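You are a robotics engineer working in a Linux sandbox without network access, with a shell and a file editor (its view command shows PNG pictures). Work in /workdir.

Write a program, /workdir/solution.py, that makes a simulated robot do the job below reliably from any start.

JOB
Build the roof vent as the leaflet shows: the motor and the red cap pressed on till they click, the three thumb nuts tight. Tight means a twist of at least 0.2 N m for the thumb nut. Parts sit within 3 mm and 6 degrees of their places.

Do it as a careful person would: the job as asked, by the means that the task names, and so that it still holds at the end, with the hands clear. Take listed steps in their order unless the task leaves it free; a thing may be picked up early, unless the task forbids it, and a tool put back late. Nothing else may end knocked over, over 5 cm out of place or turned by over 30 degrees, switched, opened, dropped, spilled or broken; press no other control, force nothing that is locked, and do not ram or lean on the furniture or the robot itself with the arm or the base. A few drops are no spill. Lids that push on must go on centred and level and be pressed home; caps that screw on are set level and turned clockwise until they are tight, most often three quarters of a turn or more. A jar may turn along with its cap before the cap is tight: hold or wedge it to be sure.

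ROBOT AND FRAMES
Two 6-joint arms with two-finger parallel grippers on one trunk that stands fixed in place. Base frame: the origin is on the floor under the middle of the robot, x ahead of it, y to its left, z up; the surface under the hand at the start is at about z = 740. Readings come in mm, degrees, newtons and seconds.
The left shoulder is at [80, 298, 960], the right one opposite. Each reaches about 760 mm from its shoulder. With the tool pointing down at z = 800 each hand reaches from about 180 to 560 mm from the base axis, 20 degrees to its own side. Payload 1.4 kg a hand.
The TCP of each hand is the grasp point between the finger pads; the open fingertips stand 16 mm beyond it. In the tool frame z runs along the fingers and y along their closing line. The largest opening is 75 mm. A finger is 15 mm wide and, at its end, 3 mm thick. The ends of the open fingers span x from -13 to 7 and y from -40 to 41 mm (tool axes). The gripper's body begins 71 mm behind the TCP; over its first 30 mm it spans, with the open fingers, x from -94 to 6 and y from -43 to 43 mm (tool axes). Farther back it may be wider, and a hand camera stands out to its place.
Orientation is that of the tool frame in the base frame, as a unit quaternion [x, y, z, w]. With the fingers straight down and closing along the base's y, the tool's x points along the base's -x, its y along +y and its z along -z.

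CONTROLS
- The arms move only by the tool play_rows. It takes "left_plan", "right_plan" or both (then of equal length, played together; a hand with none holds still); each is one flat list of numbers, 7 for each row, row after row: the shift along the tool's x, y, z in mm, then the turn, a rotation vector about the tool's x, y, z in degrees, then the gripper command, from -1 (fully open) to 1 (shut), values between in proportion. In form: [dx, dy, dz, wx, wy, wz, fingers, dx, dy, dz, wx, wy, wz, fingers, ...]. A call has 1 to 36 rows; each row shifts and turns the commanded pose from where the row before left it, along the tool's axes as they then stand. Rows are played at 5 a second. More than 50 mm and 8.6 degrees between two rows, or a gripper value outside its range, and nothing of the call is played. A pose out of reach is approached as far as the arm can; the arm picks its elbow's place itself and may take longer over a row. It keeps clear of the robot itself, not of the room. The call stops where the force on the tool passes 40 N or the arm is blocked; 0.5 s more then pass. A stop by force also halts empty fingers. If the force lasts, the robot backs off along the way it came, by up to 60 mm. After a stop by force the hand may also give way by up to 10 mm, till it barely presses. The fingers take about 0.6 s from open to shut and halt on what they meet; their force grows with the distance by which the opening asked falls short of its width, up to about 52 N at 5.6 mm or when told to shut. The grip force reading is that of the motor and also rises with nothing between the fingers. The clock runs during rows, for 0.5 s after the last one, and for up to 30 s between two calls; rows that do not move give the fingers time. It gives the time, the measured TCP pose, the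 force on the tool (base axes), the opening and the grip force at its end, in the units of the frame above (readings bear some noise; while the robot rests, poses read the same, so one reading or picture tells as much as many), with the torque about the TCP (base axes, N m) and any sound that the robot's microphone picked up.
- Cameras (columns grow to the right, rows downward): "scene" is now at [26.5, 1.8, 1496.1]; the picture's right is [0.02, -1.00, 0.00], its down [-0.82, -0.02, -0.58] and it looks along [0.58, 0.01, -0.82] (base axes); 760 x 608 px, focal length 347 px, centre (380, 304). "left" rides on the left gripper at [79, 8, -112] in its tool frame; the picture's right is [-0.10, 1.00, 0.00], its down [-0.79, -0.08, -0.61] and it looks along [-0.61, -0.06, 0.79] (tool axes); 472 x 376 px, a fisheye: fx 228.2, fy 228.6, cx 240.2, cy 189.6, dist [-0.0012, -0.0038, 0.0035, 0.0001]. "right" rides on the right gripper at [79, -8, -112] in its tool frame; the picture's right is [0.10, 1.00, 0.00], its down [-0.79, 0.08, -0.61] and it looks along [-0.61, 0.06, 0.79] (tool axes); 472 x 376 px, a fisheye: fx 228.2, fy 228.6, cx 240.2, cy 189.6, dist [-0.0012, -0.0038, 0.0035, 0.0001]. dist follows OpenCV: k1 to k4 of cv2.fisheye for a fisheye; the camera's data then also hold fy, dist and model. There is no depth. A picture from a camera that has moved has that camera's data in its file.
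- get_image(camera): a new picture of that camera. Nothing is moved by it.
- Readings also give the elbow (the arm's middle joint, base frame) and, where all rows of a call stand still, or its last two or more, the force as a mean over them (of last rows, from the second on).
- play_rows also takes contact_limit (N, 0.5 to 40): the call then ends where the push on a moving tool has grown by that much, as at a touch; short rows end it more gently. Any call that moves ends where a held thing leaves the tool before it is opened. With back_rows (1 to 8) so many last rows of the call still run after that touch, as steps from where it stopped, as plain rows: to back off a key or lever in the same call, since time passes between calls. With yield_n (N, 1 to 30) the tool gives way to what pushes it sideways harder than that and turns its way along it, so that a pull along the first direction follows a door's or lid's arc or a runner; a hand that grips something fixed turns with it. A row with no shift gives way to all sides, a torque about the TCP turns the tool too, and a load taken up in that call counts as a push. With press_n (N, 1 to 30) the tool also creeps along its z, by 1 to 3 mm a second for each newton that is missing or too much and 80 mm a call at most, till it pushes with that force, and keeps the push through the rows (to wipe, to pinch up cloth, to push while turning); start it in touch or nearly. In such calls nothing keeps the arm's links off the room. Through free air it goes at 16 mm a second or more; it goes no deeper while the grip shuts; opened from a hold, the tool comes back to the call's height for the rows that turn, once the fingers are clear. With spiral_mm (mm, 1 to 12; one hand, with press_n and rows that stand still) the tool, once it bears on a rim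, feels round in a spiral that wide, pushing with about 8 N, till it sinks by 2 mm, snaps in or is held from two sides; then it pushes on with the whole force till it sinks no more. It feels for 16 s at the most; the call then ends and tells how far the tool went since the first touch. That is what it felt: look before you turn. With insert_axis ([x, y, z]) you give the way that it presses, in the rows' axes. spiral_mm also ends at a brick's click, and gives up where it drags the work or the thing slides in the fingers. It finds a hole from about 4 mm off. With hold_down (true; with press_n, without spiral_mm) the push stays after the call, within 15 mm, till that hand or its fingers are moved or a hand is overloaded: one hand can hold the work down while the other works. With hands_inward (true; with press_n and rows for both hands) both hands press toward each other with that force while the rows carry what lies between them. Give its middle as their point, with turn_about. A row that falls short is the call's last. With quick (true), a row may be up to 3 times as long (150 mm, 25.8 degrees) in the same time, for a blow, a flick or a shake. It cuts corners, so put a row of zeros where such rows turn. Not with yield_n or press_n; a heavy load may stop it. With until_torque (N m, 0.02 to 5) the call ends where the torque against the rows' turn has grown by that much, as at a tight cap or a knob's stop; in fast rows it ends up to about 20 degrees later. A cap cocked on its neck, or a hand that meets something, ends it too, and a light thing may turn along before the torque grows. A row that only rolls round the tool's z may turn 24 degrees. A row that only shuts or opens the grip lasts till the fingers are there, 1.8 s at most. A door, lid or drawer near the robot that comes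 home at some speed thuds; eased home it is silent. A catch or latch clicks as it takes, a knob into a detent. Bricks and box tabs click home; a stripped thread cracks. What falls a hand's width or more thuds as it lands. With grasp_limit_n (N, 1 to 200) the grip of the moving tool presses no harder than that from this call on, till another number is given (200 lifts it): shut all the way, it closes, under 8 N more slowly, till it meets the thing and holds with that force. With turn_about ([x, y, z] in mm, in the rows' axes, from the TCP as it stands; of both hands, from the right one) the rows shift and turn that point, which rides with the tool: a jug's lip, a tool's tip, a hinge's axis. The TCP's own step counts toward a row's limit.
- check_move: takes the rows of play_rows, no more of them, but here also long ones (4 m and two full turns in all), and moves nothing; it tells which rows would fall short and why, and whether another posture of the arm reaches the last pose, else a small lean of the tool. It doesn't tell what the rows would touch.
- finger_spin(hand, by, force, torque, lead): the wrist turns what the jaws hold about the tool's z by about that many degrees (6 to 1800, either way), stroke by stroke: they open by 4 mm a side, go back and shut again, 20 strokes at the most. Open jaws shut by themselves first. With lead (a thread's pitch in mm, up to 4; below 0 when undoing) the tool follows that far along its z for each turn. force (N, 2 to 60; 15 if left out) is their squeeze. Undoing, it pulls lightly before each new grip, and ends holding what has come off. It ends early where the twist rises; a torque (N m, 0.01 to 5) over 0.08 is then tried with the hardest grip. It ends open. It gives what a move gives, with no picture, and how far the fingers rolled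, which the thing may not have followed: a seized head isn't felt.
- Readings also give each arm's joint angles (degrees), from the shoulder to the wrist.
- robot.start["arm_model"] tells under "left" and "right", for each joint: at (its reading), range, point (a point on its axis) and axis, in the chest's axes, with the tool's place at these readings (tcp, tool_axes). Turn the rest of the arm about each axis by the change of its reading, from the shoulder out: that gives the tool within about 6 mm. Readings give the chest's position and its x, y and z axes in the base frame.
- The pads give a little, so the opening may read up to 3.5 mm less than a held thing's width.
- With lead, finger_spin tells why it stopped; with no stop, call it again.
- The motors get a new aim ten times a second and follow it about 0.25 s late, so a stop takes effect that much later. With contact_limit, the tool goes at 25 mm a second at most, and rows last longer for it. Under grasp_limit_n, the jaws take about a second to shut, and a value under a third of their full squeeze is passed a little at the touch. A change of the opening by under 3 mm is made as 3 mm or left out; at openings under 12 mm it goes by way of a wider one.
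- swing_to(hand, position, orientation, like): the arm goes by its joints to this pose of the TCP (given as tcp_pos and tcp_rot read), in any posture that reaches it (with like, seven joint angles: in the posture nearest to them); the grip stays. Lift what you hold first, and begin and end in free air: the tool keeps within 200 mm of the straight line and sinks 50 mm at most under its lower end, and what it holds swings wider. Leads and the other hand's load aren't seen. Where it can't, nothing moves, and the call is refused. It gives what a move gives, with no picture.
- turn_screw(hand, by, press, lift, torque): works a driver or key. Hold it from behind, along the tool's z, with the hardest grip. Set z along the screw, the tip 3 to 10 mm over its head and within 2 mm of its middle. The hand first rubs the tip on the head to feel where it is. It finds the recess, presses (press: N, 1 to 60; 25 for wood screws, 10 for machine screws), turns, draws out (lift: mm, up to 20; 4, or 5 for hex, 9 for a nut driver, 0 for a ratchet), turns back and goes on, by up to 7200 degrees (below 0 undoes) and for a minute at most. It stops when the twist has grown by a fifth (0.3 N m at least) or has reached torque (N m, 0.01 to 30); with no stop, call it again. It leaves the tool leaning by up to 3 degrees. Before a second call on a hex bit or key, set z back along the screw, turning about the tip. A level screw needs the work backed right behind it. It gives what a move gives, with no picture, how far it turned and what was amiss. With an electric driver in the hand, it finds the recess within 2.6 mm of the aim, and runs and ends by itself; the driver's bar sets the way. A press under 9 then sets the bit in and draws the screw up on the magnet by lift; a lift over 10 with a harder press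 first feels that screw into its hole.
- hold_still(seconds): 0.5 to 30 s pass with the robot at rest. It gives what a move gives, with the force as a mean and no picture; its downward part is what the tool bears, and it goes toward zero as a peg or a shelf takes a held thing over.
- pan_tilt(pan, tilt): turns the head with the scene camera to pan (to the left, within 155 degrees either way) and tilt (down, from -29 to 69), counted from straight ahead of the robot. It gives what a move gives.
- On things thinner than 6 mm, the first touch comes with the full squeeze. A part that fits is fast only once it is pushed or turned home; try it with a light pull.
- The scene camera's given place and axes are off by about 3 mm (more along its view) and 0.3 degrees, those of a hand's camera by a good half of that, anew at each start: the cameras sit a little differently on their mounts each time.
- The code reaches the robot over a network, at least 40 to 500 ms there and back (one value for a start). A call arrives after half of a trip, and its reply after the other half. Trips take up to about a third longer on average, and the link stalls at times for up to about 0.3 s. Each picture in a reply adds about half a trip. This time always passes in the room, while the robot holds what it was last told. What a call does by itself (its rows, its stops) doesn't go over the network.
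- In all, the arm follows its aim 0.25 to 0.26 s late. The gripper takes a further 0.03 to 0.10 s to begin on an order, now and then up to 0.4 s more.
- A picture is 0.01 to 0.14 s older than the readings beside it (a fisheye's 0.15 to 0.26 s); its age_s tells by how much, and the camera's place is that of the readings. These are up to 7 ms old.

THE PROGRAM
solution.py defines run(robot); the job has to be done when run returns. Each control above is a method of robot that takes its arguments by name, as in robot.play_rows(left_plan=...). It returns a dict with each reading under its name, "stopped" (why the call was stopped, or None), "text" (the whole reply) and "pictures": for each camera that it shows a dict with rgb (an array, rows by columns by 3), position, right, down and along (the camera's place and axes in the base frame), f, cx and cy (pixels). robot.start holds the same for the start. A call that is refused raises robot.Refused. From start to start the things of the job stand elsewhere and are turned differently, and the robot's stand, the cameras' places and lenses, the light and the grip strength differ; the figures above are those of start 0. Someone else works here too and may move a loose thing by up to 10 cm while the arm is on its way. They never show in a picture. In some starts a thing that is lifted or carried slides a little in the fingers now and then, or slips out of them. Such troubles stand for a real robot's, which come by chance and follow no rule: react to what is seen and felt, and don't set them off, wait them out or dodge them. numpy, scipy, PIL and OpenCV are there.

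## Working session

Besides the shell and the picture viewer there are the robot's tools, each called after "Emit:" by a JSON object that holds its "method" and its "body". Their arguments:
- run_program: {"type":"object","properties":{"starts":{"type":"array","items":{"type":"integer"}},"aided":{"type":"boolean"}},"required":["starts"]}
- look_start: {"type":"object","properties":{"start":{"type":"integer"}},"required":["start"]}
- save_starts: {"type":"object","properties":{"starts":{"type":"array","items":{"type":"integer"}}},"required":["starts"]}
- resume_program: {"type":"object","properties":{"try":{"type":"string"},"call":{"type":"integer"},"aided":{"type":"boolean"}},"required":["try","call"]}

Start 0 reads:
t: 0.0
left_tcp_pos: [287.3, 271.9, 1006.3]
left_tcp_rot: [0.003, 1.0, -0.009, 0.007]
left_contact_force: [-1.2, -0.6, -0.4]
left_torque: [0.01, 0.03, -0.02]
left_finger_gap: 75.0
left_grip_force: 0.1
left_joint angles: [5.4, -0.5, 0.0, 99.0, 80.6, 89.1, 5.1]
left_elbow: [78.1, 298.0, 1224.1]
right_tcp_pos: [270.5, -13.0, 1007.9]
right_tcp_rot: [-0.012, 1.0, 0.008, 0.004]
right_contact_force: [0.3, 0.1, -0.3]
right_torque: [0.02, 0.0, 0.0]
right_finger_gap: 75.0
right_grip_force: 0.0
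right_joint angles: [48.4, 25.3, 0.0, 67.0, 86.6, 89.7, 47.0]
right_elbow: [148.0, -200.8, 1199.0]
chest position: [0.2, -0.0, 960.1]
chest axes: [[1.0, 0.0, 0.0], [0.0, 1.0, 0.0], [0.0, 0.0, 1.0]]
head pan, tilt: [1.4, 54.6]
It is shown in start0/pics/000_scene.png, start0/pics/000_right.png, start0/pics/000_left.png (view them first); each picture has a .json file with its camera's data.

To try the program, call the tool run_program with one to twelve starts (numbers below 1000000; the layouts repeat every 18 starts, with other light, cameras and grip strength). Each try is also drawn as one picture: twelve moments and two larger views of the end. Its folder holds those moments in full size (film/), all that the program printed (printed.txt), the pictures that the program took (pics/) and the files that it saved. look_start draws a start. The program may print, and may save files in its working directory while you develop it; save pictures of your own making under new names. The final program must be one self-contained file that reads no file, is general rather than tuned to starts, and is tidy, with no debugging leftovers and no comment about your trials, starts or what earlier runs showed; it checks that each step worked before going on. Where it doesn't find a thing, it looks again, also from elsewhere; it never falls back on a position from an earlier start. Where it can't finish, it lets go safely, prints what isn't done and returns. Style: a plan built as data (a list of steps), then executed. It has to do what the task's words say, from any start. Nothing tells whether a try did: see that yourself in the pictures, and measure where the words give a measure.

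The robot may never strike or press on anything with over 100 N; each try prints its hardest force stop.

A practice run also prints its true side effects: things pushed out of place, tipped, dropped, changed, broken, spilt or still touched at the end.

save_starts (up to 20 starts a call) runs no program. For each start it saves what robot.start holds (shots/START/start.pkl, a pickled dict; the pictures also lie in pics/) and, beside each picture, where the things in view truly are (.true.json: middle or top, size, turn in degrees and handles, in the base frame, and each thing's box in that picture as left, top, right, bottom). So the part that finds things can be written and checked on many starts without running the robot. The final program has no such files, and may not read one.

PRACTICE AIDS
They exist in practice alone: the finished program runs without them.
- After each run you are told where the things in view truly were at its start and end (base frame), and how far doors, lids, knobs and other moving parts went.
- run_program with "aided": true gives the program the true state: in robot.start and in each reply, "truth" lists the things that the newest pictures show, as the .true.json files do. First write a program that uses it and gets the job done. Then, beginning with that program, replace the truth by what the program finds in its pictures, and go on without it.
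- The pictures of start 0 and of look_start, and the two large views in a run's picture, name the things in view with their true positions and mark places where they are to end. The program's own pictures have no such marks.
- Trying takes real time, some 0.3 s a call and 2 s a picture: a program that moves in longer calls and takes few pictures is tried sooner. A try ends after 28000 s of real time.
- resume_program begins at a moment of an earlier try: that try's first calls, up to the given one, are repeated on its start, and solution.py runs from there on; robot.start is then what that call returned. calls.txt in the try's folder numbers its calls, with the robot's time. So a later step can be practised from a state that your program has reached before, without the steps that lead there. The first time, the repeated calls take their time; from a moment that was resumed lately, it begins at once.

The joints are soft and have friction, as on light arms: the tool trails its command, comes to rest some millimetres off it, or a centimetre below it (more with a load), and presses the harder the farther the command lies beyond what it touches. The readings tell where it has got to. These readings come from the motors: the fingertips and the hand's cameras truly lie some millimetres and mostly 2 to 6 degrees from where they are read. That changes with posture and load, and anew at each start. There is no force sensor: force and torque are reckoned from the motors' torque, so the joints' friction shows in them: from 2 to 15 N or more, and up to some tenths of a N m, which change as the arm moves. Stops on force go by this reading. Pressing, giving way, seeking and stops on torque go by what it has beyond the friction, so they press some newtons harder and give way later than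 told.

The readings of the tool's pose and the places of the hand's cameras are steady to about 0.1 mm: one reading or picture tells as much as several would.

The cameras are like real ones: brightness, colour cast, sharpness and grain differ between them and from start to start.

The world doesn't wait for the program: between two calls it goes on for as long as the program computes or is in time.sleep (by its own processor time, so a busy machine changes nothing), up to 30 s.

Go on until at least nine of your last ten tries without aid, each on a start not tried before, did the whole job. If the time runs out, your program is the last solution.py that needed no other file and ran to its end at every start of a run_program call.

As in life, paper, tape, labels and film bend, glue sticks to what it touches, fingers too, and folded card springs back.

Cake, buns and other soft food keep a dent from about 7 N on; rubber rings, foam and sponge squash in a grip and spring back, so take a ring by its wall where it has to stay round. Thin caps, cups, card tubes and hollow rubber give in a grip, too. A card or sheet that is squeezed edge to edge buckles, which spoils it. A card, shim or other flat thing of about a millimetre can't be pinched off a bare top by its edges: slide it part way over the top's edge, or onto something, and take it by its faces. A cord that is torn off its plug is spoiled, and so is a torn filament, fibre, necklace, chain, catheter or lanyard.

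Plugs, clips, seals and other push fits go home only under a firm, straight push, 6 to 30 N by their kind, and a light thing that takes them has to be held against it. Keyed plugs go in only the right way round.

```bash
cd /workdir; ls -laR . | head -50; cat start0/pics/*.json; nproc; free -g; python3 -c "import cv2, scipy, numpy; print(cv2.__version__, scipy.__version__, numpy.__version__)"
```

```text
.:
total 16
drwxr-xr-x  4 agent agent 4096 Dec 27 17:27 .
drwxr-xr-x 22 root  root  4096 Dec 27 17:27 ..
drwxr-xr-x  2 agent agent 4096 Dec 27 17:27 pics
drwxr-xr-x  3 agent agent 4096 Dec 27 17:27 start0

./pics:
total 8
drwxr-xr-x 2 agent agent 4096 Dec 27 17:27 .
drwxr-xr-x 4 agent agent 4096 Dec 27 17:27 ..

./start0:
total 12
drwxr-xr-x 3 agent agent 4096 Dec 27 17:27 .
drwxr-xr-x 4 agent agent 4096 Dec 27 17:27 ..
drwxr-xr-x 2 agent agent 4096 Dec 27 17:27 pics

./start0/pics:
total 1200
drwxr-xr-x 2 agent agent   4096 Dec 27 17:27 .
drwxr-xr-x 3 agent agent   4096 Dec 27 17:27 ..
-rw-r--r-- 1 agent agent    274 Jan  1  1970 000_left.json
-rw-r--r-- 1 agent agent 234098 Jan  1  1970 000_left.png
-rw-r--r-- 1 agent agent    272 Jan  1  1970 000_right.json
-rw-r--r-- 1 agent agent 243630 Jan  1  1970 000_right.png
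-rw-r--r-- 1 agent agent    192 Jan  1  1970 000_scene.json
-rw-r--r-- 1 agent agent 721840 Jan  1  1970 000_scene.png
{"position": [207.1, 281.5, 1118.0], "right": [0.1047, 0.9944, -0.0145], "down": [0.7768, -0.0726, 0.6256], "along": [0.621, -0.0768, -0.7801], "f": 228.2, "cx": 240.2, "cy": 189.6, "fy": 228.6, "dist": [-0.0012, -0.0038, 0.0035, 0.0001], "model": "fisheye", "age_s": 0.209}{"position": [191.1, -25.1, 1119.9], "right": [-0.1201, 0.9926, 0.0158], "down": [0.7793, 0.0844, 0.6209], "along": [0.615, 0.0869, -0.7838], "f": 228.2, "cx": 240.2, "cy": 189.6, "fy": 228.6, "dist": [-0.0012, -0.0038, 0.0035, 0.0001], "model": "fisheye", "age_s": 0.173}{"position": [26.5, 1.8, 1496.1], "right": [0.0246, -0.9997, 0.0], "down": [-0.8151, -0.0201, -0.579], "along": [0.5788, 0.0142, -0.8153], "f": 346.8, "cx": 380.0, "cy": 304.0, "age_s": 0.036}2
               total        used        free      shared  buff/cache   available
Mem:               3           0           3           0           0           3
Swap:              0           0           0
4.12.0 1.16.1 2.3.5
```

View /workdir/start0/pics/000_scene.png

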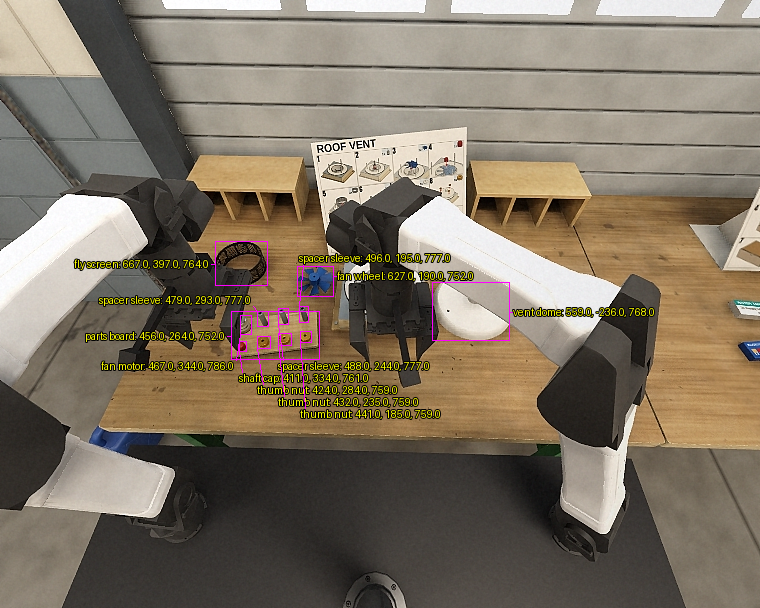

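View /workdir/start0/pics/000_right.png

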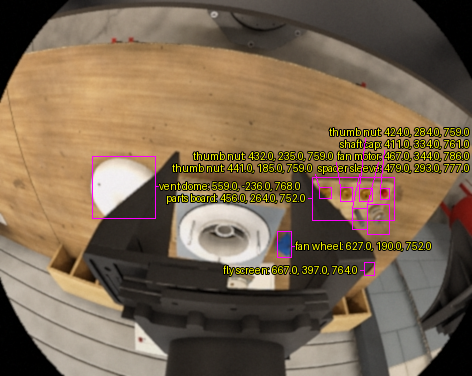

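View /workdir/start0/pics/000_left.png

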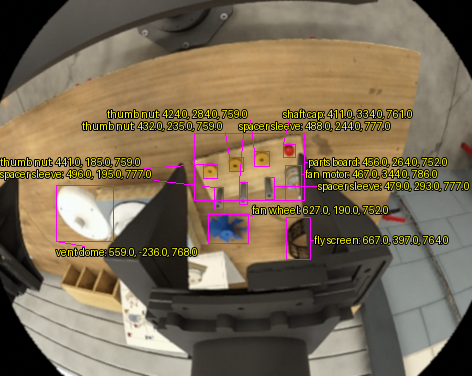

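Emit:
{"method": "save_starts", "body": {"starts": [0,1,2,3,4,5,6,7,8,9,10,11,12,13,14,15,16,17]}}

```text
shots/0: start.pkl, pics/000_scene.true.json, pics/000_right.true.json, pics/000_left.true.json
shots/1: start.pkl, pics/000_scene.true.json, pics/000_right.true.json, pics/000_left.true.json
shots/2: start.pkl, pics/000_scene.true.json, pics/000_right.true.json, pics/000_left.true.json
shots/3: start.pkl, pics/000_scene.true.json, pics/000_right.true.json, pics/000_left.true.json
shots/4: start.pkl, pics/000_scene.true.json, pics/000_right.true.json, pics/000_left.true.json
shots/5: start.pkl, pics/000_scene.true.json, pics/000_right.true.json, pics/000_left.true.json
shots/6: start.pkl, pics/000_scene.true.json, pics/000_right.true.json, pics/000_left.true.json
shots/7: start.pkl, pics/000_scene.true.json, pics/000_right.true.json, pics/000_left.true.json
shots/8: start.pkl, pics/000_scene.true.json, pics/000_right.true.json, pics/000_left.true.json
shots/9: start.pkl, pics/000_scene.true.json, pics/000_right.true.json, pics/000_left.true.json
shots/10: start.pkl, pics/000_scene.true.json, pics/000_right.true.json, pics/000_left.true.json
shots/11: start.pkl, pics/000_scene.true.json, pics/000_right.true.json, pics/000_left.true.json
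shots/12: start.pkl, pics/000_scene.true.json, pics/000_right.true.json, pics/000_left.true.json
shots/13: start.pkl, pics/000_scene.true.json, pics/000_right.true.json, pics/000_left.true.json
shots/14: start.pkl, pics/000_scene.true.json, pics/000_right.true.json, pics/000_left.true.json
shots/15: start.pkl, pics/000_scene.true.json, pics/000_right.true.json, pics/000_left.true.json
shots/16: start.pkl, pics/000_scene.true.json, pics/000_right.true.json, pics/000_left.true.json
shots/17: start.pkl, pics/000_scene.true.json, pics/000_right.true.json, pics/000_left.true.json
```

```bash
cd /workdir; ls shots/0 shots/0/pics; cat shots/0/pics/000_scene.true.json; echo; cat shots/0/pics/000_right.true.json; python3 -c "
import pickle
d=pickle.load(open('shots/0/start.pkl','rb'))
for k,v in d.items():
    if k=='pictures':
        for c,p in v.items(): print(c,{a:(b.shape if a=='rgb' else b) for a,b in p.items()})
    else: print(k,':',v)
"
```

```text
shots/0:
pics
start.pkl

shots/0/pics:
000_left.json
000_left.png
000_left.true.json
000_right.json
000_right.png
000_right.true.json
000_scene.json
000_scene.png
000_scene.true.json
{"time_s": 0.0, "things": [{"name": "fan wheel", "centre": [627.0, 190.0, 752.0], "size": [98.0, 100.0, 24.0], "yaw": -73.0, "tilt": 0, "foot_top_z": [740.0, 764.0], "box": [297, 266, 333, 296]}, {"name": "fly screen", "centre": [667.0, 397.0, 764.0], "size": [125.0, 125.0, 49.0], "yaw": -61.0, "tilt": 0, "foot_top_z": [740.0, 789.0], "box": [215, 241, 267, 285]}, {"name": "vent dome", "centre": [559.0, -236.0, 768.0], "size": [211.0, 208.0, 56.0], "yaw": -93.0, "tilt": 0, "foot_top_z": [740.0, 796.0], "box": [432, 282, 509, 340]}, {"name": "spacer sleeve", "centre": [479.0, 293.0, 777.0], "size": [14.0, 14.0, 50.0], "yaw": -80.0, "tilt": 0, "foot_top_z":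 [752.0, 802.0], "box": [257, 311, 268, 326]}, {"name": "spacer sleeve", "centre": [488.0, 244.0, 777.0], "size": [14.0, 14.0, 50.0], "yaw": -80.0, "tilt": 0, "foot_top_z": [752.0, 802.0], "box": [278, 308, 288, 324]}, {"name": "spacer sleeve", "centre": [496.0, 195.0, 777.0], "size": [14.0, 14.0, 50.0], "yaw": -80.0, "tilt": 0, "foot_top_z": [752.0, 802.0], "box": [299, 306, 308, 322]}, {"name": "fan motor", "centre": [467.0, 344.0, 786.0], "size": [32.0, 32.0, 84.0], "yaw": -80.0, "tilt": 0, "foot_top_z": [744.0, 828.0], "box": [240, 315, 251, 334]}, {"name": "shaft cap", "centre": [411.0, 334.0, 761.0], "size": [19.0, 19.0, 18.0], "yaw": -80.0, "tilt": 0, "foot_top_z": [752.0, 770.0], "box": [239, 341, 246, 351]}, {"name": "thumb nut", "centre": [424.0, 284.0, 759.0], "size": [27.0, 27.0, 15.0], "yaw": -80.0, "tilt": 0, "foot_top_z": [752.0, 767.0], "box": [257, 336, 270, 348]}, {"name": "thumb nut", "centre": [432.0, 235.0, 759.0], "size": [27.0, 27.0, 15.0], "yaw": -80.0, "tilt": 0, "foot_top_z": [752.0, 767.0], "box": [278, 333, 291, 345]}, {"name": "thumb nut", "centre": [441.0, 185.0, 759.0], "size": [27.0, 27.0, 15.0], "yaw": -80.0, "tilt": 0, "foot_top_z": [752.0, 767.0], "box": [300, 331, 311, 342]}, {"name": "parts board", "centre": [456.0, 264.0, 752.0], "size": [206.0, 104.0, 24.0], "yaw": -80.0, "tilt": 0, "foot_top_z": [740.0, 764.0], "box": [231, 311, 319, 359]}]}
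{"time_s": 0.0, "things": [{"name": "fan wheel", "centre": [627.0, 190.0, 752.0], "size": [98.0, 100.0, 24.0], "yaw": -73.0, "tilt": 0, "foot_top_z": [740.0, 764.0], "box": [277, 231, 291, 257]}, {"name": "fly screen", "centre": [667.0, 397.0, 764.0], "size": [125.0, 125.0, 49.0], "yaw": -61.0, "tilt": 0, "foot_top_z": [740.0, 789.0], "box": [364, 262, 374, 275]}, {"name": "vent dome", "centre": [559.0, -236.0, 768.0], "size": [211.0, 208.0, 56.0], "yaw": -93.0, "tilt": 0, "foot_top_z": [740.0, 796.0], "box": [92, 156, 155, 218]}, {"name": "spacer sleeve", "centre": [479.0, 293.0, 777.0], "size": [14.0, 14.0, 50.0], "yaw": -80.0, "tilt": 0, "foot_top_z": [752.0, 802.0], "box": [352, 208, 367, 229]}, {"name": "spacer sleeve", "centre": [488.0, 244.0, 777.0], "size": [14.0, 14.0, 50.0], "yaw": -80.0, "tilt": 0, "foot_top_z": [752.0, 802.0]}, {"name": "spacer sleeve", "centre": [496.0, 195.0, 777.0], "size": [14.0, 14.0, 50.0], "yaw": -80.0, "tilt": 0, "foot_top_z": [752.0, 802.0]}, {"name": "fan motor", "centre": [467.0, 344.0, 786.0], "size": [32.0, 32.0, 84.0], "yaw": -80.0, "tilt": 0, "foot_top_z": [744.0, 828.0], "box": [367, 204, 389, 234]}, {"name": "shaft cap", "centre": [411.0, 334.0, 761.0], "size": [19.0, 19.0, 18.0], "yaw": -80.0, "tilt": 0, "foot_top_z": [752.0, 770.0], "box": [380, 188, 389, 199]}, {"name": "thumb nut", "centre": [424.0, 284.0, 759.0], "size": [27.0, 27.0, 15.0], "yaw": -80.0, "tilt": 0, "foot_top_z": [752.0, 767.0], "box": [359, 188, 372, 201]}, {"name": "thumb nut", "centre": [432.0, 235.0, 759.0], "size": [27.0, 27.0, 15.0], "yaw": -80.0, "tilt": 0, "foot_top_z": [752.0, 767.0], "box": [340, 187, 352, 201]}, {"name": "thumb nut", "centre": [441.0, 185.0, 759.0], "size": [27.0, 27.0, 15.0], "yaw": -80.0, "tilt": 0, "foot_top_z": [752.0, 767.0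], "box": [319, 187, 331, 198]}, {"name": "parts board", "centre": [456.0, 264.0, 752.0], "size": [206.0, 104.0, 24.0], "yaw": -80.0, "tilt": 0, "foot_top_z": [740.0, 764.0], "box": [312, 177, 394, 220]}]}stopped : None
text : t: 0.0
left_tcp_pos: [287.3, 271.9, 1006.3]
left_tcp_rot: [0.003, 1.0, -0.009, 0.007]
left_contact_force: [-1.2, -0.6, -0.4]
left_torque: [0.01, 0.03, -0.02]
left_finger_gap: 75.0
left_grip_force: 0.1
left_joint angles: [5.4, -0.5, 0.0, 99.0, 80.6, 89.1, 5.1]
left_elbow: [78.1, 298.0, 1224.1]
right_tcp_pos: [270.5, -13.0, 1007.9]
right_tcp_rot: [-0.012, 1.0, 0.008, 0.004]
right_contact_force: [0.3, 0.1, -0.3]
right_torque: [0.02, 0.0, 0.0]
right_finger_gap: 75.0
right_grip_force: 0.0
right_joint angles: [48.4, 25.3, 0.0, 67.0, 86.6, 89.7, 47.0]
right_elbow: [148.0, -200.8, 1199.0]
chest position: [0.2, -0.0, 960.1]
chest axes: [[1.0, 0.0, 0.0], [0.0, 1.0, 0.0], [0.0, 0.0, 1.0]]
head pan, tilt: [1.4, 54.6]
t : 0.0
left_tcp_pos : [287.3, 271.9, 1006.3]
left_tcp_rot : [0.003, 1.0, -0.009, 0.007]
left_contact_force : [-1.2, -0.6, -0.4]
left_torque : [0.01, 0.03, -0.02]
left_finger_gap : 75.0
left_grip_force : 0.1
left_joint angles : [5.4, -0.5, 0.0, 99.0, 80.6, 89.1, 5.1]
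left_elbow : [78.1, 298.0, 1224.1]
right_tcp_pos : [270.5, -13.0, 1007.9]
right_tcp_rot : [-0.012, 1.0, 0.008, 0.004]
right_contact_force : [0.3, 0.1, -0.3]
right_torque : [0.02, 0.0, 0.0]
right_finger_gap : 75.0
right_grip_force : 0.0
right_joint angles : [48.4, 25.3, 0.0, 67.0, 86.6, 89.7, 47.0]
right_elbow : [148.0, -200.8, 1199.0]
chest position : [0.2, -0.0, 960.1]
chest axes : [[1.0, 0.0, 0.0], [0.0, 1.0, 0.0], [0.0, 0.0, 1.0]]
head pan, tilt : [1.4, 54.6]
scene {'position': array([  26.5,    1.8, 1496.1]), 'right': array([ 0.0246, -0.9997,  0.    ]), 'down': array([-0.8151, -0.0201, -0.579 ]), 'along': array([ 0.5788,  0.0142, -0.8153]), 'f': 346.8, 'cx': 380.0, 'cy': 304.0, 'age_s': 0.036, 'rgb': (608, 760, 3)}
right {'position': array([ 191.1,  -25.1, 1119.9]), 'right': array([-0.1201,  0.9926,  0.0158]), 'down': array([0.7793, 0.0844, 0.6209]), 'along': array([ 0.615 ,  0.0869, -0.7838]), 'f': 228.2, 'cx': 240.2, 'cy': 189.6, 'fy': 228.6, 'dist': array([-0.0012, -0.0038,  0.0035,  0.0001]), 'model': 'fisheye', 'age_s': 0.173, 'rgb': (376, 472, 3)}
left {'position': array([ 207.1,  281.5, 1118. ]), 'right': array([ 0.1047,  0.9944, -0.0145]), 'down': array([ 0.7768, -0.0726,  0.6256]), 'along': array([ 0.621 , -0.0768, -0.7801]), 'f': 228.2, 'cx': 240.2, 'cy': 189.6, 'fy': 228.6, 'dist': array([-0.0012, -0.0038,  0.0035,  0.0001]), 'model': 'fisheye', 'age_s': 0.209, 'rgb': (376, 472, 3)}
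arm_model : {'left': {'at': [5.39, -0.5, 0.0, 98.95, 80.63, 89.1, 5.05], 'range': [[-148.0, 173.0], [-88.0, 118.0], [0.0, 0.0], [2.0, 175.0], [-88.0, 88.0], [2.0, 178.0], [-118.0, 118.0]], 'point': [[60.0, 300.0, -40.9], [79.9, 298.1, 0.0], [79.9, 298.1, 0.0], [77.6, 298.3, 264.0], [327.6, 274.7, 287.3], [368.2, 270.9, 214.0], [329.3, 274.0, 178.0]], 'axis': [[0.0, 0.0, -1.0], [0.0939, 0.9956, 0.0], [0.0, 0.0, 0.0], [0.0939, 0.9956, 0.0], [0.0939, 0.9956, 0.0], [0.9955, -0.0939, 0.0161], [-0.0145, 0.0172, 0.9997]], 'slides': [False, False, False, False, False, False, False], 'tcp': [287.3, 272.0, 46.4], 'tool_axes': [[-0.9999, 0.0059, -0.0146], [0.0061, 0.9998, -0.0171], [0.0145, -0.0172, -0.9997]]}, 'right': {'at': [48.39, 25.31, 0.0, 67.04, 86.64, 89.73, 47.03], 'range': [[-148.0, 173.0], [-88.0, 118.0], [0.0, 0.0], [2.0, 175.0], [-88.0, 88.0], [2.0, 178.0], [-118.0, 118.0]], 'point': [[60.0, -300.0, -40.9], [73.3, -285.0, 0.0], [73.3, -285.0, 0.0], [148.2, -200.6, 238.6], [312.4, -15.7, 288.5], [339.5, 14.8, 215.3], [313.6, -14.2, 179.3]], 'axis': [[0.0, 0.0, 1.0], [-0.7477, 0.664, 0.0], [0.0, 0.0, 0.0], [-0.7477, 0.664, 0.0], [-0.7477, 0.664, 0.0], [-0.6639, -0.7476, -0.0177], [0.0081, 0.0164, -0.9998]], 'slides': [False, False, False, False, False, False, False], 'tcp': [270.6, -13.1, 47.9], 'tool_axes': [[-0.9997, -0.0239, -0.0085], [-0.024, 0.9996, 0.0162], [0.0081, 0.0164, -0.9998]]}}
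```

```bash
cd /workdir; mkdir -p v; python3 -c "
import pickle,cv2,numpy as np
ims=[]
for s in range(18):
    d=pickle.load(open(f'shots/{s}/start.pkl','rb'))
    im=d['pictures']['scene']['rgb'][100:460,130:630].copy()
    cv2.putText(im,str(s),(5,25),0,0.9,(255,0,0),2)
    ims.append(im)
for k in range(2):
    g=np.vstack([np.hstack(ims[k*9+r*3:k*9+r*3+3]) for r in range(3)])
    cv2.imwrite(f'v/grid{k}.png',g[...,::-1])
"
python3 - <<'E'
import json
for s in range(18):
    t=json.load(open(f'/workdir/shots/{s}/pics/000_scene.true.json'))
    print(s,'; '.join(f"{x['name']} {[int(v) for v in x['centre']]} {int(x['yaw'])}" for x in t['things'] if x['name'] not in('spacer sleeve','thumb nut')))
E
```

```text
0 fan wheel [627, 190, 752] -73; fly screen [667, 397, 764] -61; vent dome [559, -236, 768] -93; fan motor [467, 344, 786] -80; shaft cap [411, 334, 761] -80; parts board [456, 264, 752] -80
1 fan wheel [665, 218, 752] -97; fly screen [686, 395, 764] -65; vent dome [583, -308, 768] -98; fan motor [524, 316, 786] -93; shaft cap [468, 319, 761] -93
2 fan wheel [639, 223, 752] -90; fly screen [631, 372, 764] -77; vent dome [504, -244, 768] -72; fan motor [507, 356, 786] -92; shaft cap [451, 358, 761] -92; parts board [480, 280, 752] -92
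3 fan wheel [667, 208, 752] -80; fly screen [611, 362, 764] -78; vent dome [561, -284, 768] -88; fan motor [489, 312, 786] -89; shaft cap [434, 311, 761] -89; parts board [466, 235, 752] -89
4 fan wheel [561, 177, 752] -113; fly screen [577, 393, 764] -60; vent dome [548, -307, 768] -63; fan motor [438, 343, 786] -91; shaft cap [382, 344, 761] -91; parts board [413, 266, 752] -91
5 fan wheel [701, 193, 752] -115; fly screen [713, 383, 764] -51; vent dome [513, -255, 768] -111; fan motor [409, 308, 786] -61; shaft cap [361, 280, 761] -61; parts board [426, 229, 752] -61
6 fan wheel [659, 207, 752] -86; fly screen [685, 367, 764] -58; vent dome [514, -282, 768] -113; fan motor [536, 332, 786] -92; shaft cap [480, 334, 761] -92
7 fan wheel [621, 217, 752] -107; fly screen [705, 368, 764] -102; vent dome [506, -245, 768] -79; fan motor [463, 306, 786] -116; shaft cap [413, 330, 761] -116; parts board [408, 247, 752] -116
8 fan wheel [668, 184, 752] -87; fly screen [702, 356, 764] -77; vent dome [533, -286, 768] -109; fan motor [540, 346, 786] -99; shaft cap [485, 354, 761] -99
9 fan wheel [615, 182, 752] -80; fly screen [641, 380, 764] -76; vent dome [454, -272, 768] -104; fan motor [443, 362, 786] -80; shaft cap [388, 352, 761] -80; parts board [433, 282, 752] -80
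10 fan wheel [728, 182, 752] -97; fly screen [751, 363, 764] -102; vent dome [588, -280, 768] -109; fan motor [501, 341, 786] -111; shaft cap [449, 361, 761] -111; parts board [451, 278, 752] -111
11 fan wheel [641, 197, 752] -88; fly screen [728, 356, 764] -77; vent dome [555, -262, 768] -63; fan motor [475, 320, 786] -111; shaft cap [423, 340, 761] -111; parts board [425, 257, 752] -111
12 fan wheel [552, 223, 752] -102; fly screen [785, 354, 764] -78; vent dome [549, -275, 768] -60; fan motor [411, 339, 786] -79; shaft cap [356, 328, 761] -79; parts board [402, 259, 752] -79
13 fan wheel [620, 295, 752] -83; fly screen [707, 477, 764] -94; vent dome [538, -199, 768] -68; fan motor [462, 315, 786] -125; shaft cap [416, 347, 761] -125; parts board [398, 265, 752] -125
14 fan wheel [650, 228, 752] -102; fly screen [686, 380, 764] -96; vent dome [566, -233, 768] -54; fan motor [538, 353, 786] -98; shaft cap [482, 361, 761] -98; parts board [504, 280, 752] -98
15 fan wheel [640, 209, 752] -101; fly screen [662, 379, 764] -82; vent dome [507, -246, 768] -105; fan motor [463, 354, 786] -75; shaft cap [409, 339, 761] -75; parts board [460, 273, 752] -75
16 fan wheel [678, 179, 752] -101; fly screen [740, 376, 764] -98; vent dome [516, -309, 768] -84; fan motor [516, 264, 786] -121; shaft cap [468, 293, 761] -121; parts board [456, 210, 752] -121
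17 fan wheel [673, 218, 752] -120; fly screen [705, 378, 764] -103; vent dome [526, -303, 768] -88; fan motor [477, 354, 786] -76; shaft cap [423, 341, 761] -76; parts board [472, 274, 752] -76
```

View /workdir/v/grid0.png

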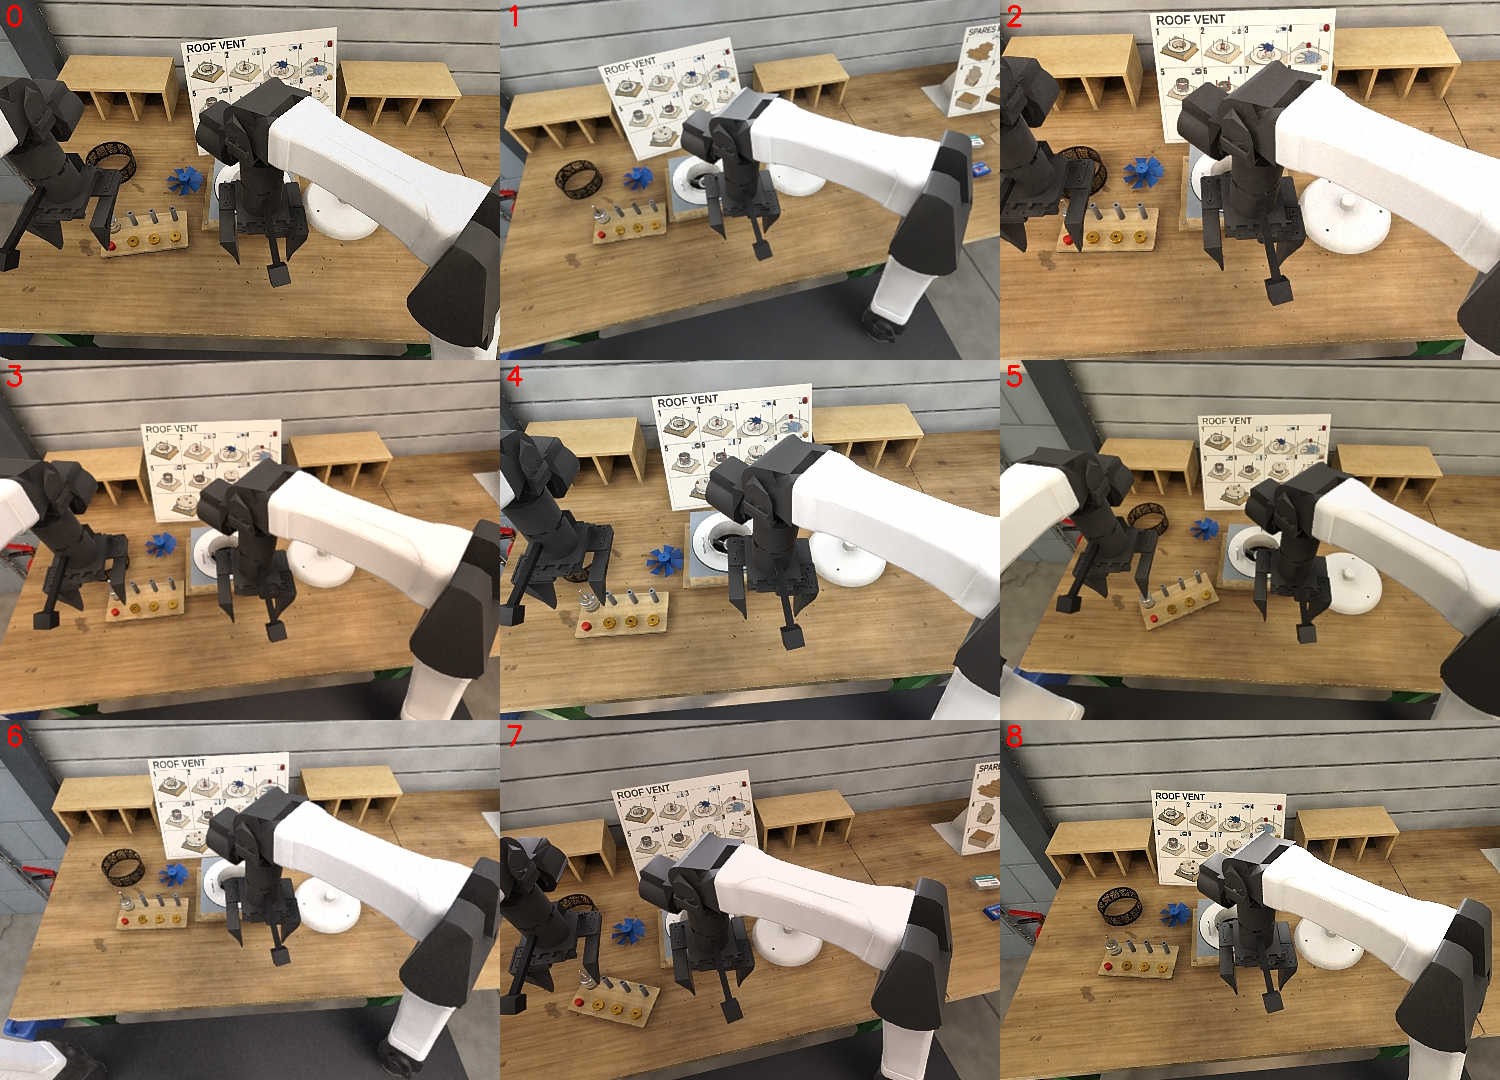

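View /workdir/v/grid1.png

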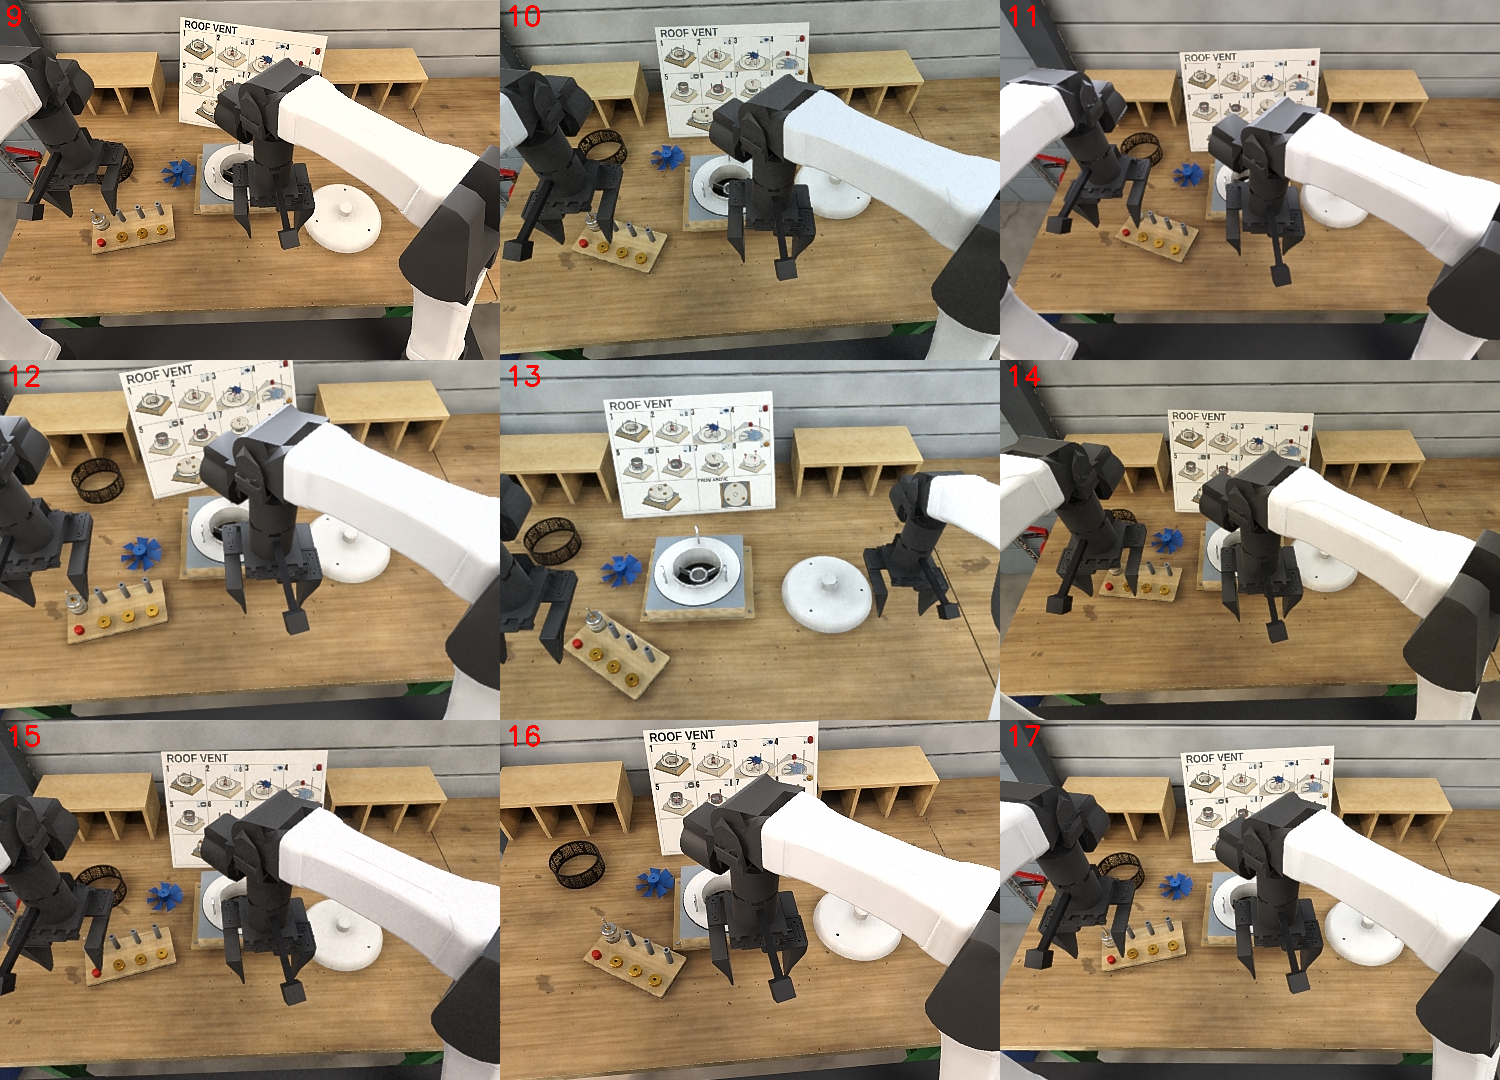

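```bash
cd /workdir; cat > solution.py <<'E'
import numpy as np, pickle
from scipy.spatial.transform import Rotation as Rot
DOWN=np.diag([-1.,1,-1])
def Rz(a): return Rot.from_euler('z',a,degrees=True).as_matrix()
def Ry(a): return Rot.from_euler('y',a,degrees=True).as_matrix()
def run(robot):
    st={'r':robot.start}
    log=[]
    def pose(h):
        return np.array(st['r'][h+'_tcp_pos']),Rot.from_quat(st['r'][h+'_tcp_rot']).as_matrix()
    def go(h,p,R,g=-1):
        p0,R0=pose(h)
        p=np.array(p,float)
        w=Rot.from_matrix(R0.T@R).as_rotvec(degrees=True)
        n=int(max(np.linalg.norm(p-p0)/30,np.linalg.norm(w)/7))+1
        rows=[]
        for i in range(n):
            Ri=R0@Rot.from_rotvec(w*i/n,degrees=True).as_matrix()
            rows+=list(Ri.T@(p-p0)/n)+list(w/n)+[g]
        rows+=[0,0,0,0,0,0,g]*2
        r=robot.play_rows(**{h+'_plan':[float(x) for x in rows]})
        st['r']=r
        p1,R1=pose(h)
        print(h,'want',p,'got',p1,'rot err',Rot.from_matrix(R1@R.T).as_rotvec(degrees=True).round(1),r['stopped'],list(r['pictures']), r[h+'_joint angles'])
        return r
    def pic(c):
        r=robot.get_image(camera=c)
        log.append(r)
        return r
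    r=go('right',[300,-330,1000],DOWN)
    print(r['text'])
    go('left',[250,420,1000],DOWN)
    r=pic('scene'); print(r['text'], r.keys())
    go('right',[500,-100,1000],Ry(-30)@DOWN)
    pic('right')
    for p,t in [([700,0,1000],-30),([740,40,1020],-35),([740,-50,1020],-35),([720,0,930],-30)]:
        go('right',p,Ry(t)@DOWN); pic('right')
    go('right',[500,0,950],DOWN); pic('right')
    go('right',[500,0,880],DOWN); pic('right')
    go('right',[530,0,880],Ry(20)@DOWN); pic('right')
    go('right',[500,0,950],DOWN);
    go('right',[470,-236,880],DOWN); pic('right')
    go('right',[300,-330,1000],DOWN)
    go('left',[400,264,880],DOWN); pic('left')
    go('left',[420,330,860],DOWN); pic('left')
    go('left',[420,330,900],DOWN)
    go('left',[570,190,860],DOWN); pic('left')
    go('left',[580,397,860],DOWN); pic('left')
    pickle.dump(log,open('log.pkl','wb'))
E
```

```text
(no output)
```

Emit:
{"method": "run_program", "body": {"starts": [0], "aided": true}}

```text
start 0: the program ran to its end; ended at 39 s after 32 calls; force stops 0; side effects: none; picture: runs/002_start0/film.png
truly, at the start (base frame, mm): fan wheel middle [627.0, 190.0, 752.0], turned -73.0 degrees; fly screen middle [667.0, 397.0, 764.0], turned -61.0 degrees; vent dome middle [559.0, -236.0, 768.0], turned -93.0 degrees; spacer sleeve middle [479.0, 293.0, 777.0], turned -80.0 degrees; spacer sleeve middle [488.0, 244.0, 777.0], turned -80.0 degrees; spacer sleeve middle [496.0, 195.0, 777.0], turned -80.0 degrees; fan motor middle [467.0, 344.0, 786.0], turned -80.0 degrees; shaft cap middle [411.0, 334.0, 761.0], turned -80.0 degrees; thumb nut middle [424.0, 284.0, 759.0], turned -80.0 degrees; thumb nut middle [432.0, 235.0, 759.0], turned -80.0 degrees;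 thumb nut middle [441.0, 185.0, 759.0], turned -80.0 degrees; parts board middle [456.0, 264.0, 752.0], turned -80.0 degrees
truly, at the end (base frame, mm): fan wheel middle [627.0, 190.0, 752.0], turned -73.0 degrees; fly screen middle [667.0, 397.0, 764.0], turned -61.0 degrees; vent dome middle [559.0, -236.0, 768.0], turned -93.0 degrees; spacer sleeve middle [479.0, 293.0, 777.0], turned -80.0 degrees; spacer sleeve middle [488.0, 244.0, 777.0], turned -80.0 degrees; spacer sleeve middle [496.0, 195.0, 777.0], turned -80.0 degrees; fan motor middle [467.0, 344.0, 786.0], turned -80.0 degrees; shaft cap middle [411.0, 334.0, 761.0], turned -80.0 degrees; thumb nut middle [424.0, 284.0, 759.0], turned -80.0 degrees; thumb nut middle [432.0, 235.0, 759.0], turned -80.0 degrees; thumb nut middle [441.0, 185.0, 759.0], turned -80.0 degrees; parts board middle [456.0, 264.0, 752.0], turned -80.0 degrees; leaflet middle [864.0, -22.0, 873.0], turned -77.0 degrees
ght_elbow: [95.1, -304.0, 1223.9]
right joints allow a turn about the tool's z of: [130.0, -120.0]
chest position: [0.2, -0.0, 960.1]
chest axes: [[1.0, 0.0, 0.0], [0.0, 1.0, 0.0], [0.0, 0.0, 1.0]]
head pan, tilt: [1.4, 54.6]
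left want [ 250.  420. 1000.] got [ 249.   416.5 1002. ] rot err [-0.5 -0.1  0.5] None [] [-26.9, -2.3, 0.0, 101.8, 80.6, 89.6, -26.4]
taken dict_keys(['stopped', 'text', 'taken', 'truth', 'pictures'])
right want [ 500. -100. 1000.] got [ 491.  -100.7 1008.5] rot err [ 0.7 -0.   2.1] None [] [26.8, 29.8, 0.0, 62.3, 60.0, 101.5, 22.1]
right want [ 700.    0. 1000.] got [ 558.9  -68.  1017.3] rot err [ 2.8 -4.9  1.7] None [] [26.8, 54.7, 0.0, 18.5, 73.7, 102.0, 22.3]
right want [ 740.   40. 1020.] got [ 546.8  -74.1 1009.8] rot err [1.  3.4 1.8] None [] [26.9, 55.9, 0.0, 16.6, 78.1, 102.1, 22.3]
right want [ 740.  -50. 1020.] got [ 546.7  -74.2 1008.9] rot err [0.9 3.7 1.7] None [] [26.9, 57.1, 0.0, 14.3, 79.4, 102.1, 22.3]
right want [720.   0. 930.] got [545.8 -74.7 994.2] rot err [0.  0.6 1.7] None [] [26.9, 59.2, 0.0, 13.2, 80.6, 102.1, 22.3]
right want [500.   0. 950.] got [546.5 -74.  989.6] rot err [  0.2 -29.1   1.6] None [] [26.9, 59.1, 0.0, 14.4, 79.8, 102.1, 22.4]
right want [500.   0. 880.] got [546.3 -73.6 989.5] rot err [  0.3 -29.1   1.5] None [] [26.9, 58.5, 0.0, 15.7, 79.1, 102.1, 22.6]
right want [530.   0. 880.] got [ 548.4  -72.1 1003.3] rot err [  1.6 -51.1   0.7] None [] [26.9, 56.4, 0.0, 17.1, 77.5, 102.1, 22.8]
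right want [500.   0. 950.] got [ 546.5  -72.7 1006.2] rot err [  1.4 -31.1   0.7] None [] [26.9, 55.4, 0.0, 18.4, 77.3, 102.1, 23.1]
right want [ 470. -236.  880.] got [ 466.  -236.   875.1] rot err [-1.4  1.  -1.4] None [] [8.4, 45.7, 0.0, 64.9, 70.6, 91.2, 9.8]
right want [ 300. -330. 1000.] got [ 306.3 -334.1  996.7] rot err [-0.2  0.2  0.3] None [] [-6.5, 4.6, 0.0, 96.1, 79.5, 90.2, -6.9]
left want [400. 264. 880.] got [389.  268.2 879.8] rot err [-0.3  1.6 -1. ] None [] [4.8, 27.2, 0.0, 94.2, 60.3, 89.5, 3.8]
left want [420. 330. 860.] got [418.9 324.7 862.7] rot err [ 0.1 -0.3  1.3] None [] [-3.6, 32.7, 0.0, 89.3, 57.7, 90.0, -2.4]
left want [420. 330. 900.] got [429.7 328.9 890. ] rot err [ 0.1 -1.1 -0.3] None [] [-3.9, 32.7, 0.0, 82.8, 63.3, 90.0, -4.3]
left want [570. 190. 860.] got [527.4 239.4 881.1] rot err [-0.3 -2.3 -1.3] None [] [6.9, 64.0, 0.0, 29.0, 84.7, 90.0, 5.6]
left want [580. 397. 860.] got [533.1 252.2 878.8] rot err [-0.2 -2.6  0.1] None [] [5.3, 66.5, 0.0, 24.5, 86.4, 90.0, 5.4]
```

```bash
cd /workdir; ls -R runs/002_start0 | head -80; head -c 3000 runs/002_start0/printed.txt; cat runs/002_start0/calls.txt | head -20
```

```text
runs/002_start0:
calls.txt
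film
film.png
log.pkl
pics
printed.txt
solution.py

runs/002_start0/film:
00_0s.png
01_6s.png
02_6s.png
03_6s.png
04_11s.png
05_17s.png
06_17s.png
07_24s.png
08_31s.png
09_37s.png
10_37s.png
11_39s.png

runs/002_start0/pics:
000_left.json
000_left.png
000_right.json
000_right.png
000_scene.json
000_scene.png
004_scene.json
004_scene.png
006_right.json
006_right.png
009_right.json
009_right.png
011_right.json
011_right.png
013_right.json
013_right.png
015_right.json
015_right.png
018_right.json
018_right.png
020_right.json
020_right.png
022_right.json
022_right.png
026_right.json
026_right.png
030_left.json
030_left.png
032_left.json
032_left.png
036_left.json
036_left.png
038_left.json
038_left.png
right want [ 300. -330. 1000.] got [ 296.7 -330.1  999.4] rot err [-0.6  1.1 -0.9] None [] [-5.8, 3.2, 0.0, 97.0, 80.8, 90.7, -4.9]
t: 3.3
left_tcp_pos: [287.4, 272.0, 1006.3]
left_tcp_rot: [0.003, 1.0, -0.009, 0.008]
left_contact_force: [0.3, 0.4, -0.3]
left_mean force: [0.13, 0.08, 0.08]
left_torque: [0.01, 0.01, 0.01]
left_finger_gap: 75.0
left_grip_force: 0.2
left_joint angles: [5.4, -0.5, 0.0, 99.0, 80.6, 89.1, 5.1]
left_elbow: [78.1, 298.0, 1224.1]
right_tcp_pos: [296.7, -330.1, 999.4]
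right_tcp_rot: [0.008, 1.0, -0.005, -0.01]
right_contact_force: [1.3, 0.0, 0.9]
right_mean force: [1.1, 0.35, 0.19]
right_torque: [-0.01, 0.03, -0.04]
right_finger_gap: 75.0
right_grip_force: 0.0
right_joint angles: [-5.8, 3.2, 0.0, 97.0, 80.8, 90.7, -4.9]
right_elbow: [95.1, -304.0, 1223.9]
right joints allow a turn about the tool's z of: [130.0, -120.0]
chest position: [0.2, -0.0, 960.1]
chest axes: [[1.0, 0.0, 0.0], [0.0, 1.0, 0.0], [0.0, 0.0, 1.0]]
head pan, tilt: [1.4, 54.6]
left want [ 250.  420. 1000.] got [ 249.   416.5 1002. ] rot err [-0.5 -0.1  0.5] None [] [-26.9, -2.3, 0.0, 101.8, 80.6, 89.6, -26.4]
taken dict_keys(['stopped', 'text', 'taken', 'truth', 'pictures'])
right want [ 500. -100. 1000.] got [ 491.  -100.7 1008.5] rot err [ 0.7 -0.   2.1] None [] [26.8, 29.8, 0.0, 62.3, 60.0, 101.5, 22.1]
right want [ 700.    0. 1000.] got [ 558.9  -68.  1017.3] rot err [ 2.8 -4.9  1.7] None [] [26.8, 54.7, 0.0, 18.5, 73.7, 102.0, 22.3]
right want [ 740.   40. 1020.] got [ 546.8  -74.1 1009.8] rot err [1.  3.4 1.8] None [] [26.9, 55.9, 0.0, 16.6, 78.1, 102.1, 22.3]
right want [ 740.  -50. 1020.] got [ 546.7  -74.2 1008.9] rot err [0.9 3.7 1.7] None [] [26.9, 57.1, 0.0, 14.3, 79.4, 102.1, 22.3]
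right want [720.   0. 930.] got [545.8 -74.7 994.2] rot err [0.  0.6 1.7] None [] [26.9, 59.2, 0.0, 13.2, 80.6, 102.1, 22.3]
right want [500.   0. 950.] got [546.5 -74.  989.6] rot err [  0.2 -29.1   1.6] None [] [26.9, 59.1, 0.0, 14.4, 79.8, 102.1, 22.4]
right want [500.   0. 880.] got [546.3 -73.6 989.5] rot err [  0.3 -29.1   1.5] None [] [26.9, 58.5, 0.0, 15.7, 79.1, 102.1, 22.6]
right want [530.   0. 880.] got [ 548.4  -72.1 1003.3] rot err [  1.6 -51.1   0.7] None [] [26.9, 56.4, 0.0, 17.1, 77.5, 102.1, 22.8]
right want [500.   0. 950.] got [ 546.5  -72.7 1006.2] rot err [  1.4 -31.1   0.7] None [] [26.9, 55.4, 0.0, 18.4, 77.3, 102.1, 23.1]
right want [ 470. -236.  880.] got [ 466.  -236.   875.1] rot err [-1.4  1.  -1.4] None [] [8.4, 45.7, 0.0, 64.9, 70.6, 91.2, 9.8]
right want [ 300. -330. 1000.] got [ 306.3 -334.1  996.7] rot err [-0.2  0.2  0.3] None [] [-6.5, 4.6, 0.0, 96.1, 79.5, 90.2, -6.9]
left want [400. 264. 880.] got [389.  268.2 879.8] rot err [-0.3  1.6 -1. ] None [] [4.8, 27.2, 0.0, 94.2, 60.3, 89.5, 3.8]
left want [420. 330. 860.] got [418.9 324.7 862.7] rot err [ 0.1 -0.3  1.3] None [] [-3.6, 32.7, 0.0, 89.3, 57.7, 90.0, -2.4]
left want [420. 330. 900.] got [429.7 328.9 890. ] rot err [ 0.1 -1.1 -0.3] None [] [-3.9, 32.7, 0.0, 82.8, 63.3, 90.01 3.3 s play_rows
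2 5.7 s play_rows
3 6.0 s get_image
4 9.5 s play_rows
5 9.8 s get_image
6 11.2 s play_rows
7 11.4 s get_image
8 12.6 s play_rows
9 12.9 s get_image
10 14.0 s play_rows
11 14.4 s get_image
12 15.6 s play_rows
13 15.9 s get_image
14 17.1 s play_rows
15 17.4 s get_image
16 18.5 s play_rows
17 18.8 s get_image
18 20.1 s play_rows
19 20.4 s get_image
20 21.6 s play_rows
```

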